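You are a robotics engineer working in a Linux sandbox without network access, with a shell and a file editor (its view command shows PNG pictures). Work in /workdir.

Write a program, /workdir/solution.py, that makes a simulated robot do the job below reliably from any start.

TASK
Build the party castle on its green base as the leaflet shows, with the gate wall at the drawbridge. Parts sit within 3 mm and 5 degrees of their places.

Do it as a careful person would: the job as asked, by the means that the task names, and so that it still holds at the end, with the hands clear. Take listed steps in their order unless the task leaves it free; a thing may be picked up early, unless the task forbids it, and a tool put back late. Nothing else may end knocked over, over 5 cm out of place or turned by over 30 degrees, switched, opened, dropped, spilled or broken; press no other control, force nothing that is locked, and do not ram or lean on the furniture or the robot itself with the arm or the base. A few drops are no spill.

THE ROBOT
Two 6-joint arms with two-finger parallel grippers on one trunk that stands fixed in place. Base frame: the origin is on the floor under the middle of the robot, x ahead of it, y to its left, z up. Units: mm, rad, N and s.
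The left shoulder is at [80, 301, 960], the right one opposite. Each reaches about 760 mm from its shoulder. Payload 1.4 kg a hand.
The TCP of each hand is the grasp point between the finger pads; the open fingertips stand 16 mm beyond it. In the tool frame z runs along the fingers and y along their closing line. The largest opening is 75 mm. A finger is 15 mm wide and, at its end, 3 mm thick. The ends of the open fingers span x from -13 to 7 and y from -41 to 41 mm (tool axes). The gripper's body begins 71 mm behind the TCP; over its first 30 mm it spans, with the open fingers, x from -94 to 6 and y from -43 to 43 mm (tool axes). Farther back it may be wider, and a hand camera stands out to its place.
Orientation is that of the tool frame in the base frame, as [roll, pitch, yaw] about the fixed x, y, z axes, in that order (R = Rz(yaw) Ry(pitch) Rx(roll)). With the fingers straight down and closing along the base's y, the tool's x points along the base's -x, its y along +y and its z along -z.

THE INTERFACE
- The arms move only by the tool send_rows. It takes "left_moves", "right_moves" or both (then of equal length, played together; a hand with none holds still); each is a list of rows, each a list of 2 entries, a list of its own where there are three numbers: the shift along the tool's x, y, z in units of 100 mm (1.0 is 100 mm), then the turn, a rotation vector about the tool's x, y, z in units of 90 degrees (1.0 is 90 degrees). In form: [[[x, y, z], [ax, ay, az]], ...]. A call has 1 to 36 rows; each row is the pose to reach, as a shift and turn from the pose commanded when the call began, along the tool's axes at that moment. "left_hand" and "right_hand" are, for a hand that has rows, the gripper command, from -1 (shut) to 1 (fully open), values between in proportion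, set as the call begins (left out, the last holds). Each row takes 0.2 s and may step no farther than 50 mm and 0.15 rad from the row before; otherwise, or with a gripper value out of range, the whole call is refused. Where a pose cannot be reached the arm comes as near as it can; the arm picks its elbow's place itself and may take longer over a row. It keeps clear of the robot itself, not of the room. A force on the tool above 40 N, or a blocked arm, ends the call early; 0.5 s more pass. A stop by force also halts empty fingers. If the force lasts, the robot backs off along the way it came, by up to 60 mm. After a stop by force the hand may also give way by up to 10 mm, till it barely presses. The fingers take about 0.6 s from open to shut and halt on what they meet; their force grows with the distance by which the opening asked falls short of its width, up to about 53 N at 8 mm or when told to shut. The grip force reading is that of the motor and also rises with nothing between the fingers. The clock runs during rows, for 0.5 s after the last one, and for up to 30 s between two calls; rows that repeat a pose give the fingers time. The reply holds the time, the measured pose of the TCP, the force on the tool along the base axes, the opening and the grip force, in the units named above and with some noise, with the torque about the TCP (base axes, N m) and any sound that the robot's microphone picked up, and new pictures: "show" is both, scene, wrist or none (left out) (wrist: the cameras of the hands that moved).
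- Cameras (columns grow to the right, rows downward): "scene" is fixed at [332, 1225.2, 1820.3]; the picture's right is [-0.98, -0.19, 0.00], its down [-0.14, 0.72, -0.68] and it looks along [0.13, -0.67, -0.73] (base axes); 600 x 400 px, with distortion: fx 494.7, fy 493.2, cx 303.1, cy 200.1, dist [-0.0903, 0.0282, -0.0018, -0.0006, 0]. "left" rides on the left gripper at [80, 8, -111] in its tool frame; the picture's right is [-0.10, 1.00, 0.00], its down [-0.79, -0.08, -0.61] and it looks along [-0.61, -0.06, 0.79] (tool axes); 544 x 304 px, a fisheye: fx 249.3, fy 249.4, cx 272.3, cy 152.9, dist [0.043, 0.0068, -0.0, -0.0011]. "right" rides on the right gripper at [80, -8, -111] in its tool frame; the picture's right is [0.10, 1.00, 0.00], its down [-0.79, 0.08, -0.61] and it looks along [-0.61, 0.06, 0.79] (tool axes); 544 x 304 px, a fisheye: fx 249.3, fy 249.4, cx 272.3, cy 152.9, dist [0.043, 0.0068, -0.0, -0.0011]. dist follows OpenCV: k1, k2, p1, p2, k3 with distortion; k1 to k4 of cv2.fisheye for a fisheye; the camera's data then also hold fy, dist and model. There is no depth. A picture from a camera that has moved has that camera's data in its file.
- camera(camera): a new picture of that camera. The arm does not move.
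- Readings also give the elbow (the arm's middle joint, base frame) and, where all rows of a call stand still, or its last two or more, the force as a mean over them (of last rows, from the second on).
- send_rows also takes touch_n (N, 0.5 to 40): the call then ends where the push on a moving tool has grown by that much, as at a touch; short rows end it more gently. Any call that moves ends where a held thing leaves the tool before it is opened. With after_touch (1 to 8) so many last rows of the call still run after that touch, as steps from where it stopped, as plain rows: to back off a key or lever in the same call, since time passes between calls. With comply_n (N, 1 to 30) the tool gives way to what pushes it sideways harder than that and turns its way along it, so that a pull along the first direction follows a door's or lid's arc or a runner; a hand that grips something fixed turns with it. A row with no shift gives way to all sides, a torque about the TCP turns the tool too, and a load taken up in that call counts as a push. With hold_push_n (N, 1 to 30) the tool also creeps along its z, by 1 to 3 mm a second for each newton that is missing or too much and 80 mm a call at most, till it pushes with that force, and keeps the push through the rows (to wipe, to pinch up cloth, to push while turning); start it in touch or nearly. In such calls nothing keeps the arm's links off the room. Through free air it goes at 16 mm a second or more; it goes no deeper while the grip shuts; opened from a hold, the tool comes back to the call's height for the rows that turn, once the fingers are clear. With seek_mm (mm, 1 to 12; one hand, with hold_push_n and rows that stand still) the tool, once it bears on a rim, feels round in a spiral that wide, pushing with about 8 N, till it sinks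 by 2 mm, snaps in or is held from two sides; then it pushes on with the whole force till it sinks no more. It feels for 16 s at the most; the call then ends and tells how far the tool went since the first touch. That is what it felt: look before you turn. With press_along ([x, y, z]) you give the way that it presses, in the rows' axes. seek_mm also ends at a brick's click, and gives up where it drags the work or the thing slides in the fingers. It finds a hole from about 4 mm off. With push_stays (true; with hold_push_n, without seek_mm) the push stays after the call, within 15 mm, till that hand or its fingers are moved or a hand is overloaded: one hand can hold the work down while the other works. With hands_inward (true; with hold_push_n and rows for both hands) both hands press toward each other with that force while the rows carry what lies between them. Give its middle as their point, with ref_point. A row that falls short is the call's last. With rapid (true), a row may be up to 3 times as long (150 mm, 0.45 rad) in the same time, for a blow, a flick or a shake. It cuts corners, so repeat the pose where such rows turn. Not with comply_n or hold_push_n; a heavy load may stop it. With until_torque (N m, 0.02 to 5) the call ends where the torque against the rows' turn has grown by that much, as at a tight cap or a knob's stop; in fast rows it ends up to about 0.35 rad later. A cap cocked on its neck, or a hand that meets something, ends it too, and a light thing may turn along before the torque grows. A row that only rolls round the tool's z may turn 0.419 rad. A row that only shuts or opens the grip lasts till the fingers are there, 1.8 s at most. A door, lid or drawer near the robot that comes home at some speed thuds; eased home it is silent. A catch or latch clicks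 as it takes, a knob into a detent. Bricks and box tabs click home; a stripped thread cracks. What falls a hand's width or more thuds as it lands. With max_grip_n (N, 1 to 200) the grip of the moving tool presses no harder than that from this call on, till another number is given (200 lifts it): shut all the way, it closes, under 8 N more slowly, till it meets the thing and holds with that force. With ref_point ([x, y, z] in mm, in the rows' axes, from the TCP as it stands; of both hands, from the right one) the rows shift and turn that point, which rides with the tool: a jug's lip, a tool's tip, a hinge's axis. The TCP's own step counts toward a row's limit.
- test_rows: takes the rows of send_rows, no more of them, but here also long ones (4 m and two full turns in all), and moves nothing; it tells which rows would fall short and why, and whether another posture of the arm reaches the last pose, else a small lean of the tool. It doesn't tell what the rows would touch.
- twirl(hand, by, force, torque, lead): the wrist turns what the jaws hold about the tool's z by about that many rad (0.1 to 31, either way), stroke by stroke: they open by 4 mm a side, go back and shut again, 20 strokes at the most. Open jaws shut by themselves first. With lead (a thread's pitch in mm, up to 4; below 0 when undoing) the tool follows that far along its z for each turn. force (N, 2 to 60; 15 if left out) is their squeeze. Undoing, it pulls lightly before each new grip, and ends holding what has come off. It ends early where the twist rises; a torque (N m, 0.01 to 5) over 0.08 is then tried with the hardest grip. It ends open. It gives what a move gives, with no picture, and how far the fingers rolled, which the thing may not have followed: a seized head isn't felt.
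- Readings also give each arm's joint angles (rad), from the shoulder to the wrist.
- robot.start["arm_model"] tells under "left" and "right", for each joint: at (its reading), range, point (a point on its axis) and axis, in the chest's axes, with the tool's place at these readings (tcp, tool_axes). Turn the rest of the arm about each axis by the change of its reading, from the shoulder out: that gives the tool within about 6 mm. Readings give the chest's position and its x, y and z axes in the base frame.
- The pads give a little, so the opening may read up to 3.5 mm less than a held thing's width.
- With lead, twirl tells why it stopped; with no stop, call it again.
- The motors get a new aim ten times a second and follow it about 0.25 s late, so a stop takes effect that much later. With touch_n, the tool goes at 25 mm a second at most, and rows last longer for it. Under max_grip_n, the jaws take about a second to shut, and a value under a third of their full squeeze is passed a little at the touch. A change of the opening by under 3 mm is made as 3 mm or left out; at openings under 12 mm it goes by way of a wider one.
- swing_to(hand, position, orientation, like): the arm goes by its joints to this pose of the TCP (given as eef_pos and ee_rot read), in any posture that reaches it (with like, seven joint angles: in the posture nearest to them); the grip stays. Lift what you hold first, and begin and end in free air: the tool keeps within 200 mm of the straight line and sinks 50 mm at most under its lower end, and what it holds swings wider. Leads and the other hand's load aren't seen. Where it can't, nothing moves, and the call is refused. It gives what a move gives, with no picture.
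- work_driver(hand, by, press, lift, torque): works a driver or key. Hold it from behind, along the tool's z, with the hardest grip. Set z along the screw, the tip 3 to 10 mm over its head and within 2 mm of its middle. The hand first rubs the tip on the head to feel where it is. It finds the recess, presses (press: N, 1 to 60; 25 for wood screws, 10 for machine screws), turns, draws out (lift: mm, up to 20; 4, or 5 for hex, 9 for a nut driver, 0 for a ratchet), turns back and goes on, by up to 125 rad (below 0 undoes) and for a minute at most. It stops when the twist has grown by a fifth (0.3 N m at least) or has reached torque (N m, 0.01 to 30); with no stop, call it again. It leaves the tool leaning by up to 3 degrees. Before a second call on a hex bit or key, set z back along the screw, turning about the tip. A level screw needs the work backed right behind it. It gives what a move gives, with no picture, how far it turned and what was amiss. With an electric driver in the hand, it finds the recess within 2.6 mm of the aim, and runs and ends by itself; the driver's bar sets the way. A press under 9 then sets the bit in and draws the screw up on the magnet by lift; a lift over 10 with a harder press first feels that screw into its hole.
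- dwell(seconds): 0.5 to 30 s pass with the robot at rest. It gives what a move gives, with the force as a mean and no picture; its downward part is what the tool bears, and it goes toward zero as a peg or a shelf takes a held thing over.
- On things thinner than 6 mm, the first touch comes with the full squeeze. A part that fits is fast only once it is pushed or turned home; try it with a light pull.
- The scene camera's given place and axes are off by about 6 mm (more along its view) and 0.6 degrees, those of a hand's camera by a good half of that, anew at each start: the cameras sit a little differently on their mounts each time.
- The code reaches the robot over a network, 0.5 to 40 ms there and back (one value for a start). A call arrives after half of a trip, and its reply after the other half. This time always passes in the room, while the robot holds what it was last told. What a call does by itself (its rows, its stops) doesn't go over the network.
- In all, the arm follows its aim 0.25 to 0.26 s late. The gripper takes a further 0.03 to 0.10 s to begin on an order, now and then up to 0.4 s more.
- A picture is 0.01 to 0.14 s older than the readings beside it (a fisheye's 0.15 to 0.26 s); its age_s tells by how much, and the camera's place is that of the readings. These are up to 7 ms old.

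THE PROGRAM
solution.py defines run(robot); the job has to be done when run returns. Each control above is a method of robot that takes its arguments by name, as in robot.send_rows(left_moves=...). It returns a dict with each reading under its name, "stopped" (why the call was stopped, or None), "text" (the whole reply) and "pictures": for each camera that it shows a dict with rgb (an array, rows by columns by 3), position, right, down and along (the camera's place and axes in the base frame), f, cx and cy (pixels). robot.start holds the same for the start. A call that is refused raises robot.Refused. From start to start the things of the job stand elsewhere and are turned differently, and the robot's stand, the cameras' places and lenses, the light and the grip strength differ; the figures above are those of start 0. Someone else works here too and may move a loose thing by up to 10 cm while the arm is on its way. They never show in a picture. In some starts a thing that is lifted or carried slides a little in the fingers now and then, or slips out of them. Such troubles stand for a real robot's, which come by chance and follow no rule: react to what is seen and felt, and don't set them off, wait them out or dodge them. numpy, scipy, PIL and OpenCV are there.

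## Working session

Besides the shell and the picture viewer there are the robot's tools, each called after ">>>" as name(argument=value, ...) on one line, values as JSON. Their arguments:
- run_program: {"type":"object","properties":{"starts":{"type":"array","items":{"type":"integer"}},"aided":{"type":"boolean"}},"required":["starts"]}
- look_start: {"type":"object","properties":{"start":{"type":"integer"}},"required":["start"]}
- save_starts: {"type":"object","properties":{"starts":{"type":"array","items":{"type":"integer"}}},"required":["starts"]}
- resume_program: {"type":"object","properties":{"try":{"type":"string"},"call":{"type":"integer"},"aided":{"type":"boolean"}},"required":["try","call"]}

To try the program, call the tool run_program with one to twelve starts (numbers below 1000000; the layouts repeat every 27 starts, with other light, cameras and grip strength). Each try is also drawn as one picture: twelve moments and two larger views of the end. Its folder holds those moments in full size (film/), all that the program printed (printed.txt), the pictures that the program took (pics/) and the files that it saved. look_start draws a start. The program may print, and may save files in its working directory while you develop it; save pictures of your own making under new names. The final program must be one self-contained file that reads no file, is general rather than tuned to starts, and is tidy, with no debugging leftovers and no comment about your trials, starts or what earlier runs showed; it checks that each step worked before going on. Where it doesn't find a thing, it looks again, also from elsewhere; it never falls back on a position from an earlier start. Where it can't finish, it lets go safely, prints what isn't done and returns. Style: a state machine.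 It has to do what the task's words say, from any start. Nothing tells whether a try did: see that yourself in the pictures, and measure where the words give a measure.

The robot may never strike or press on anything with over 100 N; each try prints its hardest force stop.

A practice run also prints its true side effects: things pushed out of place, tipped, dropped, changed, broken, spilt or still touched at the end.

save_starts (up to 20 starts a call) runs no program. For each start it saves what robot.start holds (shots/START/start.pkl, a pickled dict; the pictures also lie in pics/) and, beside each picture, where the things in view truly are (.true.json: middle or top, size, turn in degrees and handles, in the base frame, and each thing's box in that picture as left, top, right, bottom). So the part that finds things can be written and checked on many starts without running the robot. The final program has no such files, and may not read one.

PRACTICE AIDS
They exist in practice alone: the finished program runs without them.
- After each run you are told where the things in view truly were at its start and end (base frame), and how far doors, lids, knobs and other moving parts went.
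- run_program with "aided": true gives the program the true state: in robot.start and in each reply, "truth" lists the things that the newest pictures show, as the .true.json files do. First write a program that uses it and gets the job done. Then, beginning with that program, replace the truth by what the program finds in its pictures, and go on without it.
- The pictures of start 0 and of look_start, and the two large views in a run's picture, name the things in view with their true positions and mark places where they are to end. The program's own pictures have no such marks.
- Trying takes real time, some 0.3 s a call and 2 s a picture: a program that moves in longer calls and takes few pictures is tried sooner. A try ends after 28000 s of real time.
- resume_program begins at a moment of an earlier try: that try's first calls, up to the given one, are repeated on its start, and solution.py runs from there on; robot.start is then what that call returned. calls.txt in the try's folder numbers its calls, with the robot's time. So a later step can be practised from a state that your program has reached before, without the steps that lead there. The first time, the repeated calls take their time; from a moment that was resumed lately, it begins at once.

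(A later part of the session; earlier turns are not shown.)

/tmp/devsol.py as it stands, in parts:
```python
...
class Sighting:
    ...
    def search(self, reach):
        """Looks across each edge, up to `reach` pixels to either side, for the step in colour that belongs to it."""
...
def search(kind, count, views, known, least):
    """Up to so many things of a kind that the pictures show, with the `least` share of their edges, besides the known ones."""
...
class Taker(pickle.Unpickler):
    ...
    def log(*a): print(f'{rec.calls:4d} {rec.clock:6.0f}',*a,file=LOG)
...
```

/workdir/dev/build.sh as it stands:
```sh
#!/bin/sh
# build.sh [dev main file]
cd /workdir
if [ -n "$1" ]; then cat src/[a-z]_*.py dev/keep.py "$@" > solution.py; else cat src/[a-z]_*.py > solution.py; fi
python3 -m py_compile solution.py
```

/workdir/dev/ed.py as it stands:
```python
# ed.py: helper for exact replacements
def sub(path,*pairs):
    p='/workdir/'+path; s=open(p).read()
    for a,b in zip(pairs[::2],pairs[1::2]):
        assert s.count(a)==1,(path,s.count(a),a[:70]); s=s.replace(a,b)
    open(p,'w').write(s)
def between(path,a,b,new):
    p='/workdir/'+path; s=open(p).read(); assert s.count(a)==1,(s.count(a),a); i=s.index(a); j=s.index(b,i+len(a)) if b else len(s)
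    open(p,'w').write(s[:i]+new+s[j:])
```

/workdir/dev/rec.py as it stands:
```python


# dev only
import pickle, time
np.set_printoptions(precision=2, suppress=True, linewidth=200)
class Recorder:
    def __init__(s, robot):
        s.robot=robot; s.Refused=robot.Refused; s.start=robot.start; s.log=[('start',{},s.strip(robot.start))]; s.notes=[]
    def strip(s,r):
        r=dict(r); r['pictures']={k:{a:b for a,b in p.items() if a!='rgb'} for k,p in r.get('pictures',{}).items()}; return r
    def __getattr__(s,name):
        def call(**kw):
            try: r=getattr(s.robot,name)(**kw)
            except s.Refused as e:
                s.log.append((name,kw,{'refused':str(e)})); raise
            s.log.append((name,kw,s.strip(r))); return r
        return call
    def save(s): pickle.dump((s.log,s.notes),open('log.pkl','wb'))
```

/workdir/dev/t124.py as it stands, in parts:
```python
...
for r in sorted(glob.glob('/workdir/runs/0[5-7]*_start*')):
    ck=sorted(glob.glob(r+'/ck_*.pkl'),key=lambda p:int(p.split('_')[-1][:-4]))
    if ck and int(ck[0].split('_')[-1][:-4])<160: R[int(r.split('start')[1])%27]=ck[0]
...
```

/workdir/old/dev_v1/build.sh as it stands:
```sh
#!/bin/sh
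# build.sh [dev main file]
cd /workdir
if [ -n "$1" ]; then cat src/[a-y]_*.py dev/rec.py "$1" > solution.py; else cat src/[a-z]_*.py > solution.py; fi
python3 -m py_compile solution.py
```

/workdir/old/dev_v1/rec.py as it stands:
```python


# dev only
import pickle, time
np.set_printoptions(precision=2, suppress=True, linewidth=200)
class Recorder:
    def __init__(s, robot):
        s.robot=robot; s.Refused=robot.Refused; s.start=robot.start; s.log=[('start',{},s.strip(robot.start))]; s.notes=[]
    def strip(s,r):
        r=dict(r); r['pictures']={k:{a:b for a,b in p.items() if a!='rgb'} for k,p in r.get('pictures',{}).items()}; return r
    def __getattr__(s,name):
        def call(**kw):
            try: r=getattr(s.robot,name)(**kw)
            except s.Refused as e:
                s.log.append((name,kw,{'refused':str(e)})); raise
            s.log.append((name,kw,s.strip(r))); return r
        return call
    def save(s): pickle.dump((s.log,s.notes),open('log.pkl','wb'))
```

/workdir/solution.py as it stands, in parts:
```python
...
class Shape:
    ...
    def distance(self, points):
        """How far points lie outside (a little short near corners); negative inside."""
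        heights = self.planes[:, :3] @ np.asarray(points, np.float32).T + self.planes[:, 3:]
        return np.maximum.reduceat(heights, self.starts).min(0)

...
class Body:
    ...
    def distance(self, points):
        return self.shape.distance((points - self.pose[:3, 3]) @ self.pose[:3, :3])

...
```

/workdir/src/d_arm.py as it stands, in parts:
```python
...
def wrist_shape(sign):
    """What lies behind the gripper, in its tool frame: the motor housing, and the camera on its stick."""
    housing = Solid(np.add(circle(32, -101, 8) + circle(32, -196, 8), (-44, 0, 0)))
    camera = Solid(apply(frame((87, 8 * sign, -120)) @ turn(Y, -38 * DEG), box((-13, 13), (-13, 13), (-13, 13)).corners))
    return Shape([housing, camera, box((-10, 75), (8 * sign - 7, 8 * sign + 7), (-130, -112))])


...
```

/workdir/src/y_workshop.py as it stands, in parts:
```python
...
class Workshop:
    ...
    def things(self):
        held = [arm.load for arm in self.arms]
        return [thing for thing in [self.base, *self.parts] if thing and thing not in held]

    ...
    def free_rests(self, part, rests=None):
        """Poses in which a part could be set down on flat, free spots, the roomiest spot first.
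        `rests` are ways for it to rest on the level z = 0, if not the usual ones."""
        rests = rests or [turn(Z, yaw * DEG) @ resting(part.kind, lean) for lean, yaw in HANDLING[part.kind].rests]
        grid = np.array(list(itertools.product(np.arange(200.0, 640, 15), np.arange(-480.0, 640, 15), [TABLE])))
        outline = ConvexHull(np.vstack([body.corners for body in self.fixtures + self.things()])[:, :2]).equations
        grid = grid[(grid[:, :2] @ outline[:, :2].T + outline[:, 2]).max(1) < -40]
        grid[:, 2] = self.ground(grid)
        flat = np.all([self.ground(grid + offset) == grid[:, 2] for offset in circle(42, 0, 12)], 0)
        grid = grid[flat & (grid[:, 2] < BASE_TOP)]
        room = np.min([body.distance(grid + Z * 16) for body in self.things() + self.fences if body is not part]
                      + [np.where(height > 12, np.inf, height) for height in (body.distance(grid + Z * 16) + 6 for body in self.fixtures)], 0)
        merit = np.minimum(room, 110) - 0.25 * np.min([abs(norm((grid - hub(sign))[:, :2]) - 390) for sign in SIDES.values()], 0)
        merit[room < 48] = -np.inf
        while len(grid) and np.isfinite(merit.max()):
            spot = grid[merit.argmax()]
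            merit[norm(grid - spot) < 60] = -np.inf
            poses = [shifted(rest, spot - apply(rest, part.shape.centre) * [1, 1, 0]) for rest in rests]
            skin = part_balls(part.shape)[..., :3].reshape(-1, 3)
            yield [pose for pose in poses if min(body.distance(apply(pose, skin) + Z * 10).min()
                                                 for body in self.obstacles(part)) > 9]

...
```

View /workdir/viz/a.png

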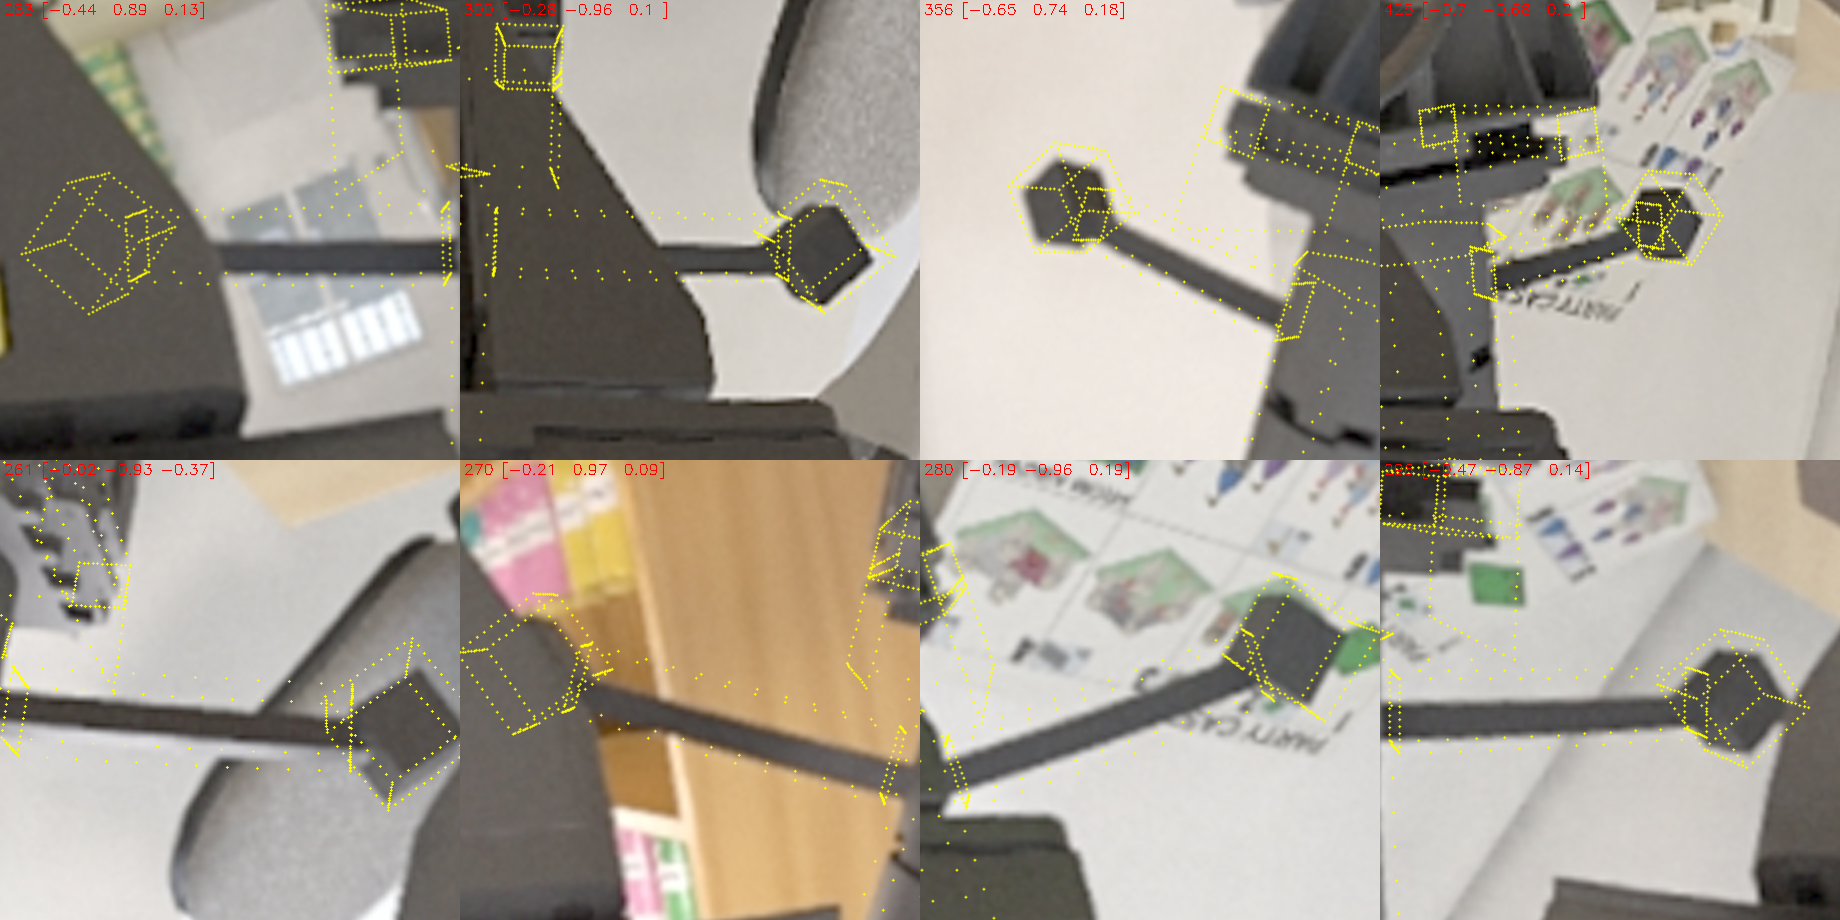

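```bash
cd /workdir; sed -i 's/frame((87, 8 \* sign, -120))/frame((86, 8 * sign, -120))/; s/box((-13, 13), (-13, 13), (-13, 13))/box((-12, 12), (-12, 12), (-12, 12))/' src/d_arm.py; cat src/[a-z]_*.py dev/keep.py dev/m_run.py > /tmp/devsol.py; sed -i "s#r+'/ck_\*.pkl'#r+'/ck_*[0-9].pkl'#" dev/t124.py
export OMP_NUM_THREADS=1; (timeout 560 python3 dev/t124.py /tmp/devsol_old.py "range(27)" > /tmp/old.txt 2>&1 &) ; timeout 560 python3 dev/t124.py /tmp/devsol.py "range(27)" > /tmp/new.txt 2>&1; sleep 5; paste -d'\n' /tmp/old.txt /tmp/new.txt
```

```text
0 Tl0 Tl0 Tl0 Tl5> Tl0 Wl0 Wr0 Wl2+6 Gr0 Pr1 Bl2 Bl2 Pr2 Fl1+4 Fl0 Fl0 Fl0+8 53s
0 Tl0 Tl0 Tl0 Tl5> Tl0> Tl0 Wr0 Wl0 Wl3+5 Gr0 Pr1 Bl2 Bl2 Pr2 Fl1+4 Fl0 Fl0 Fl0+8 57s
1 Tl0 Tl0 Tl0 Tl0 Wl2+3 Wr6+10 Wr40+3 Gr0 Bl2 Bl1 Pl2 Pr2 Fl0 Fl0 Fr8 Fl2+11 43s
1 Tl0 Tl0 Tl0 Tl0 Wl0 Wr3+6 Wr40+3 Gr0 Bl2 Bl1 Pl2 Pr2 Fl0 Fl0 Fl1+11 Fl2+8 45s
2 Tl0 Tl0 Tl0 Tl0 Wr0 Wr0 Wl0 Gr0 Pr1 Bl2 Pr1 Bl6 Fl1 Fl1 Fr3 Fl3 62s
2 Tl0 Tl0 Tl0 Tl0 Wr0 Wr0 Wl0 Gr0 Pr1 Bl2 Pl1 Bl6 Fl0 Fl0 Fr3 Fl3 62s
3 Tl0 Tl0 Tl0 Tl0 Wr0 Wl0 Wr0+3 Gr0 Bl2 Pr2 Bl2 Pl2 Fl0 Fl0 Fl0 Fl0 59s
3 Tl0 Tl0 Tl0 Tl0 Wr0 Wl0 Wr0+3 Gr0 Bl2 Pr2 Pl2 Bl4 Fl0 Fl0 Fl0 Fl0 59s
4 Tl0 Tl0 Tl0 Tl0 Wr0 Wl1+2 Wr1+10 Gr0 Pr2 Bl2 Pr2 Bl1 Fl0 Fl0 Fr3+2 Fl1+8 52s
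4 Tl0 Tl0 Tl0 Tl0 Wr0 Wl1+2 Wr1+10 Gr0 Pr2 Bl2 Pr2 Bl1 Fl0 Fl0 Fr3+2 Fl1+8 50s
5 Tl0 Tl0 Tl0 Tl0 Wr6 Wr1+10 Wl1+10 Gr0 Bl0 Pr2 Pr2 Bl2 Fl0 Fl0 Fr2+4 Fl1+8 54s
5 Tl0 Tl0 Tl0 Tl0 Wr6 Wr2+5 Wl1+10 Gr0 Bl0 Pr2 Pr2 Bl2 Fl0 Fl0 Fr2+4 Fl1+8 53s
6 Tl0 Tl0 Tl0 Tl1> Tl0 Wr0 Wr6 Wr1+18 Gr0 Pr1 Bl1 Bl2 Pr2 Fr4 Fl1 Fl3 Fl6 55s
6 Tl0 Tl0 Tl0 Tl1> Tl0 Wr0 Wr5 Wl6+14 Gr0 Pr1 Bl1 Bl2 Pr2 Fl1 Fl3 Fr4 Fl6 56s
7 Tl0 Tl0 Tl0 Tl0 Wr0 Wl1+5 Wr5+3 Gr0 Pr2 Pr2 Bl1 Bl2 Fr5 Fr1 Fl0+2 Fl2 51s
7 Tl0 Tl0 Tl0 Tl0 Wr0 Wl0+3 Wr5+3 Gr0 Pr2 Pr2 Bl1 Bl2 Fr5 Fr1 Fl0+2 Fl2 52s
8 Tl0 Tl0 Tl0 Tl2> Tl0 Wr0 Wr0 Wr0 Gr0 Bl2 Bl2 Pr2 Pr1 Fl0 Fl0 Fl0 Fl0 71s
8 Tl0 Tl0 Tl0 Tl2> Tl0 Wr0 Wr0 Wr0 Gr0 Bl2 Bl2 Pr2 Pr1 Fl0 Fl0 Fl0 Fl0 71s
9 Tl0 Tl0 Tl0 Tl0 Wr0 Wr0 Wl0 Gr0 Bl2 Pr2 Bl2 Pr2 Fl2 Fl0 Fl1+11 Fl3+8 53s
9 Tl0 Tl0 Tl0 Tl0 Wr0 Wr0 Wl0 Gr0 Bl2 Pr2 Bl2 Pr2 Fl1 Fl0 Fl1+11 Fl3+8 53s
```

```bash
cd /workdir; export OMP_NUM_THREADS=1; (timeout 570 python3 dev/t124.py /tmp/devsol.py "range(10,19)" > /tmp/new1.txt 2>&1 &) ; (timeout 570 python3 dev/t124.py /tmp/devsol.py "range(19,27)" > /tmp/new2.txt 2>&1 &); python3 - <<'E'
import glob,re
for r in sorted(glob.glob('/workdir/runs/0[5-7]*_start*/log.txt')):
    L=open(r).read().splitlines(); job=''
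    for i,l in enumerate(L):
        if ' -> ' in l and 'pinch' in l: job=re.sub(r'\s+',' ',l.split('->')[1])[:48]
        if 'TROUBLE' in l and ('left the tool' in l or 'slipped' in l or 'not held' in l):
            st=[x.split()[-1] for x in L[max(0,i-12):i] if re.match(r'^\s*\d+\s+\d+\s+[A-Z_]+$',x)][-1:]
            nxt=[re.sub(r'\s+',' ',x.split('MOVED')[1]) for x in L[i:i+60] if 'TRULY MOVED' in x][:1]
            m=re.search(r'row \d+',l)
            print(r.split('/')[-2],job,st,m and m.group(0),nxt,re.sub(r'\s+',' ',L[-1])[:28])
E
```

```text
050_start152  [] row 3 [' gate wall [ 489. -143. 756.]']  548 779 END placed 4 troubl
051_start152  ['GRASP'] row 6 [' castle flag [618. 343. 769.]']  443 675 END placed 4 troubl
051_start152  ['GRASP'] row 6 [' castle wall [ 532. -120. 756.]']  443 675 END placed 4 troubl
051_start152  ['GRASP'] row 6 []  443 675 END placed 4 troubl
051_start152  ['GRASP'] row 4 []  443 675 END placed 4 troubl
053_start206  front right tower [652 640 785] left pinch [ 0. ['CARRY'] row 6 [' castle tower [631. 618. 779.]']  452 777 END placed 3 troubl
053_start207  back left tower [439 359 794] left pinch [ 0. 0 ['CARRY'] row 5 [' castle tower [550. 364. 761.]']  980 1537 END placed 16 trou
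053_start222  front right tower [388 538 752] left pinch [ 0. ['CARRY'] row 5 [' castle tower [410. 566. 752.]'] 1042 1693 END placed 13 trou
057_start251  back right tower [527 489 785] left pinch [ 0.  ['CARRY'] row 35 [' castle tower [547. -27. 762.]']  945 1522 END placed 16 trou
058_start286  back left tower [498 528 785] left pinch [ 0. 0 ['CARRY'] row 5 [' castle tower [491. 597. 752.]']  987 1635 END placed 16 trou
059_start295  front right tower [719 562 752] left pinch [ 0. ['SET_DOWN'] row 6 [' castle tower [645. 480. 761.]'] 1319 2988 END placed 3 troub
059_start298  back left roof [453 528 766] left pinch [ 0. 0. ['GRASP'] row 6 [] 1138 1839 END placed 16 trou
061_start295  back right roof [ 435 -317 766] right pinch [ 0 ['GRASP'] row 5 [' tower roof [ 450. -324. 766.]'] 1082 1694 END placed 16 trou
062_start318  front right roof [296 216 756] left pinch [0. 0 ['GRASP'] None []  973 1526 END placed 16 trou
064_start326  back right roof [ 222 -204 763] right pinch [ 0 ['CARRY'] row 15 [' tower roof [139. 146. 64.]']  833 1354 END placed 11 trou
064_start327  back left roof [269 336 762] left pinch [ 0. 0. ['GRASP'] row 6 []  967 1557 END placed 16 trou
064_start336  back left tower [506 515 752] left pinch [ 0. 0 ['SET_DOWN'] row 6 [' castle tower [633. 633. 752.]']  892 1497 END placed 16 trou
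065_start338  back left tower [584 524 785] left pinch [ 0. 0 ['CARRY'] row 6 [' castle tower [608. 638. 752.]']  917 1487 END placed 16 trou
065_start347  front left tower [406 460 794] left pinch [ 0.  ['CARRY'] row 5 [' castle tower [428. 453. 794.]']  849 1351 END placed 16 trou
072_start1008  front right roof [655 391 757] left pinch [ 0.  ['CARRY'] row 5 [' tower roof [723. 501. 748.]'] 1139 1868 END placed 16 trou
077_start1008  back left flag [ 446 -246 741] right pinch [16. ['GRASP'] row 2 [] 1121 1870 END placed 15 trou
078_start1016  back right roof [ 612 -275 766] right pinch [ 0 ['LINE_UP'] None [' tower roof [481. 148. 766.]']  856 1354 END placed 11 trou
078_start1020  front right roof [302 604 757] left pinch [ 0.  ['GRASP'] row 6 [] 1017 1686 END placed 16 trou
078_start1023  back right roof [ 369 -296 766] right pinch [ 0 ['GRASP'] row 6 []  930 1493 END placed 16 trou
079_start1016  back right roof [532 479 757] left pinch [ 0. 0 ['CARRY'] row 6 [' tower roof [624. 506. 766.]'] 1278 2028 END placed 16 trou
```

```bash
cd /workdir; while pgrep -f t124.py >/dev/null; do sleep 5; done; cat /tmp/new1.txt /tmp/new2.txt
```

```text
10 Tl0 Tl0 Tl0 Tl0 Wr0 Wr0+2 Wl0+2 Gr0 Pr1 Pr0 Bl1 Bl1 Fl0+4 Fl0 Fl0 Fl0+8 51s
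11 Tl0 Tl0 Tl0 Tl0 Wr0 Wl1 Wr5 Gr0 Pr2 Bl1 Pr2 Bl2 Fl3+4 Fl0 Fl1 Fl1+11 55s
12 Tl0 Tl0 Tl0 Tl0> Tl0> Tl0 Wr0 Wr0 Wl0 Gr0 Pr2 Bl2 Pr3 Bl1 Fl0 Fl0 Fl3 Fl1+4 75s
13 Tl0 Tl0 Tl0 Tl0 Wr0 Wr0 Wr0 Gr0 Pr2 Bl2 Pr0 Bl2 Fl1 Fl0 Fr3 Fl6 62s
14 Tl0 Tl0 Tl0 Tl1> Tl0> Tl0 Wr0 Wr0 Wl0+2 Gr0 Bl1 Pr1 Pr0 Bl0 Fr1 Fl2 Fr3 Fl5 60s
15 Tl8 Tl0 Tl0 Tl0 Wr0 Wr0 Wr0 Gr0 Bl1 Pr2 Bl2 Pr3 Fl0 Fl0 Fl0 Fl0 64s
16 Tl0 Tl0 Tl0 Tl0 Wr0 Wr0 Wr0 Gr0 Bl2 Pr2 Bl2 Pr2 Fl0 Fl0 Fl2+2 Fl1+4 65s
17 Tl2 Tl0 Tl2 Tl6> Tl0> Tl0 Wl1 Wl3+10 Wr44+5 Gl0 Pr1 Bl1 Bl2 Pl1 Fl0+4 Fl0 Fl4 Fl1+8 51s
18 Tl0 Tl0 Tl0 Tl6> Tl2> Tl0 Wl1+3 Wr7+10 Wr39 Gr0 Bl2 Pl0 Pr2 Bl2 Fl0 Fl0 Fl0 Fl2 60s
19 Tl0 Tl0 Tl0 Tl0 Wr0 Wr0 Wr1+3 Gr0 Pr1 Bl2 Pr2 Bl1 Fl4+4 Fl0 Fl3 Fl1+8 57s
20 Tl0> Tl0 Tl0 Tl0 Tl1> Tl3 Wr0 Wr0 Wl0 Gr0 Pr0 Bl2 Pl2 Bl3 Fl1 Fl0 Fl0 Fl1 70s
21 Tl0 Tl0 Tl0 Tl8 Wr0 Wl0 Wl1+3 Gr0 Pr0 Pr2 Bl2 Bl3 Fl1 Fl0 Fl0 Fl0+4 53s
22 Tl0 Tl0 Tl0 Tl0 Wl0 Wr5+3 Wl3+10 Gr0 Pr1 Pr1 Bl2 Bl2 Fl0 Fl0 Fl1+8 Fl2+8 48s
23 Tl0 Tl0 Tl0 Tl0 Wr0 Wr0 Wl2 Gr0 Pr2 Bl1 Bl2 Pr2 Fl0 Fl0 Fl0 Fl0 58s
24 Tl0 Tl0 Tl0 Tl0 Wr0 Wl0 Wr0+3 Gr0 Pr2 Pr2 Bl2 Bl1 Fl0 Fl0 Fl0 Fl0 59s
25 Tl3 Tl0 Tl0 Tl13> Tl0> Tl0> Tl0 Wr0+5 Wl8+3 Wr17+6 Gr0 Pr2 Bl0 Bl1 Pr2 Fl1 Fl0+4 Fr6 Fl2+11 57s
26 Tl4 Tl0 Tl0 Tl0 Wr0 Wl0 Wl1+3 Gr0 Pr1 Bl1 Bl0 Pl0 Fl0 Fl0 Fl1 Fl0 57s
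```

```bash
cd /workdir; dev/build.sh; sed -n 1,32p solution.py; awk 'length>138 {print FILENAME": "FNR": "length}' solution.py; grep -n -i "start [0-9]\|trial\|earlier run\|debug\|TODO\|layout" solution.py; python3 - <<'E'
import ast,collections,re
s=open('/workdir/solution.py').read(); t=ast.parse(s)
names=collections.Counter(re.findall(r'[A-Za-z_]\w*',s))
for n in ast.walk(t):
    if isinstance(n,(ast.FunctionDef,ast.ClassDef)) and names[n.name]<2: print('unused',n.name)
    if isinstance(n,ast.Name) and isinstance(n.ctx,ast.Store) and names[n.id]<2: print('unused var',n.id,n.lineno)
    if isinstance(n,(ast.Import,ast.ImportFrom)):
        for a in n.names:
            if names[a.asname or a.name]<2: print('unused import',a.name)
E
grep -n "print(" solution.py; grep -c "#" solution.py; grep -n "  # " solution.py | cut -c1-190 | sed 's/.*  # /# /' | head -90
```

```text
"""Builds the party castle with two arms and their hand cameras.

Poses are 4 x 4 matrices in the base frame (mm, rad).
"""
import collections
import contextlib
import copy
import functools
import itertools
import math

import cv2
import numpy as np
from scipy.spatial import ConvexHull
from scipy.spatial.transform import Rotation

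# ---------------------------------------------------------------- geometry

DEG = math.pi / 180
X, Y, Z = np.eye(3)


def rotation(vector):
    return cv2.Rodrigues(np.asarray(vector, float))[0]


def rotvec(matrix):
    sine = 0.5 * np.array([matrix[2, 1] - matrix[1, 2], matrix[0, 2] - matrix[2, 0], matrix[1, 0] - matrix[0, 1]])
    size, cosine = math.sqrt(sine @ sine), 0.5 * (matrix[0, 0] + matrix[1, 1] + matrix[2, 2] - 1)
    if size < 1e-4:
        return sine if cosine > 0 else Rotation.from_matrix(matrix).as_rotvec()
    return sine * math.atan2(size, cosine) / size
solution.py: 920: 140
solution.py: 1863: 142
2161:                print(f"{state.__name__}: {trouble}")
2666:                print(f"finish: {trouble}")
2669:        print("Not done: " + ", ".join(undone) if undone else "The castle is built.")
86
# purple and blue as they may look at a roof's glossy rim
# yellow as it may look at a glancing angle
# cream as it may look near the wooden table
# purple as a small patch of it may look
# grey as it may look in shade and in the light of its neighbours
# what lies beyond an edge, where that is not a paint
# backlash of the joints that carry no weight
# share of a motor's strain that its gear takes up
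# rad for each N m
# How large each error is likely to be: joint offsets, sag, the hand's seat on the arm, the arm's on the trunk.
# the clearance that free moves keep, in mm
# long moves stay above this height if they can, clear of things that have been moved unseen
# fingertips may come so much nearer to the table and the boards than to other things
# how far a moving joint trails its aim
# how far it hangs beyond its aim in the mean
# the size of the swings that shake a joint loose
# how far from its aim a shaken joint comes to rest
# the joint that lowers the hand, and the lead with which it just moves
# whether the robot may be commanded to another pose than that of the aim
# the other arm
# the part in the fingers
# its pose in the tool frame, now and when it was taken
# the opening at which to let it go
# in a level view the table's glow tints the gripper
# its pose in the base's frame, once it is in its place
# the least clearance of a hand at a grasp unless there is no other way, in mm
# the clearance that a hand likes to keep from the castle while it takes a part
# whether it can be set down anywhere without risk
# a wall that is taken more askew than this wedges in its rack
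# how far the fingers may stop short on a tower, and the cost of that
# a nearly straight arm is hard to steer
# where things not yet seen may stand
# where a chair may stand before the table
# the least share of its edges that a thing has to show to count as found
# a flag can turn on its pole between the pads
# its pennant tips it in its hole
# the part in each slot that is filled
# ---- what is where
# ---- moving
# ---- looking
# the fingers may still stand round something
# how far a pennant may point off its way
# how often it is turned back, and how far at a time
# how often parts are moved that can't be taken properly where they lie
# how many places the watching camera tries before it makes do with a poor view
# the last comes of readings that make no sense
# how often each thing that was tried has gone wrong
# whether parts have to be looked for
# whether the castle has to be looked over
# where parts were last seen that are no longer there
# the slots whose flags have not yet been seen to point their way
# ---- getting to know the table
# ---- planning
# ---- taking a part
# a cone half fits in any pose
# the rack tips up with the wall at first, and lets go as that is drawn on
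# ---- putting it down to take it anew
# ---- putting it in its place
# a flag that is pulled back may take its roof along
# ---- turning a flag
# how the way that it is to point looks from here
# ---- when things go wrong, and the end
```

```bash
cd /workdir; cat > /tmp/e1.py <<'E'
exec(open('dev/ed.py').read())
sub('src/y_workshop.py','''        room = np.min([body.distance(grid + Z * 16) for body in self.things() + self.fences if body is not part]
                      + [np.where(height > 12, np.inf, height) for height in (body.distance(grid + Z * 16) + 6 for body in self.fixtures)], 0)
''','''        gaps = [body.distance(grid + Z * 16) + 6 for body in self.fixtures]
        room = np.min([body.distance(grid + Z * 16) for body in self.things() + self.fences if body is not part]
                      + [np.where(gap > 12, np.inf, gap) for gap in gaps], 0)
''')
E
python3 /tmp/e1.py; dev/build.sh; sed -n 918,921p solution.py; cp -r src old/src_081; cp solution.py old/solution_081.py
```

```text
    sign, calibration = space.arm.sign, space.arm.calibration
    first, last = space.clearance([start, goal], 2 * ROOMY)
    limits = (np.min([start, goal, LOWEST + calibration.offsets + 0.03], 0), np.max([start, goal, HIGHEST + calibration.offsets - 0.03], 0))
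```

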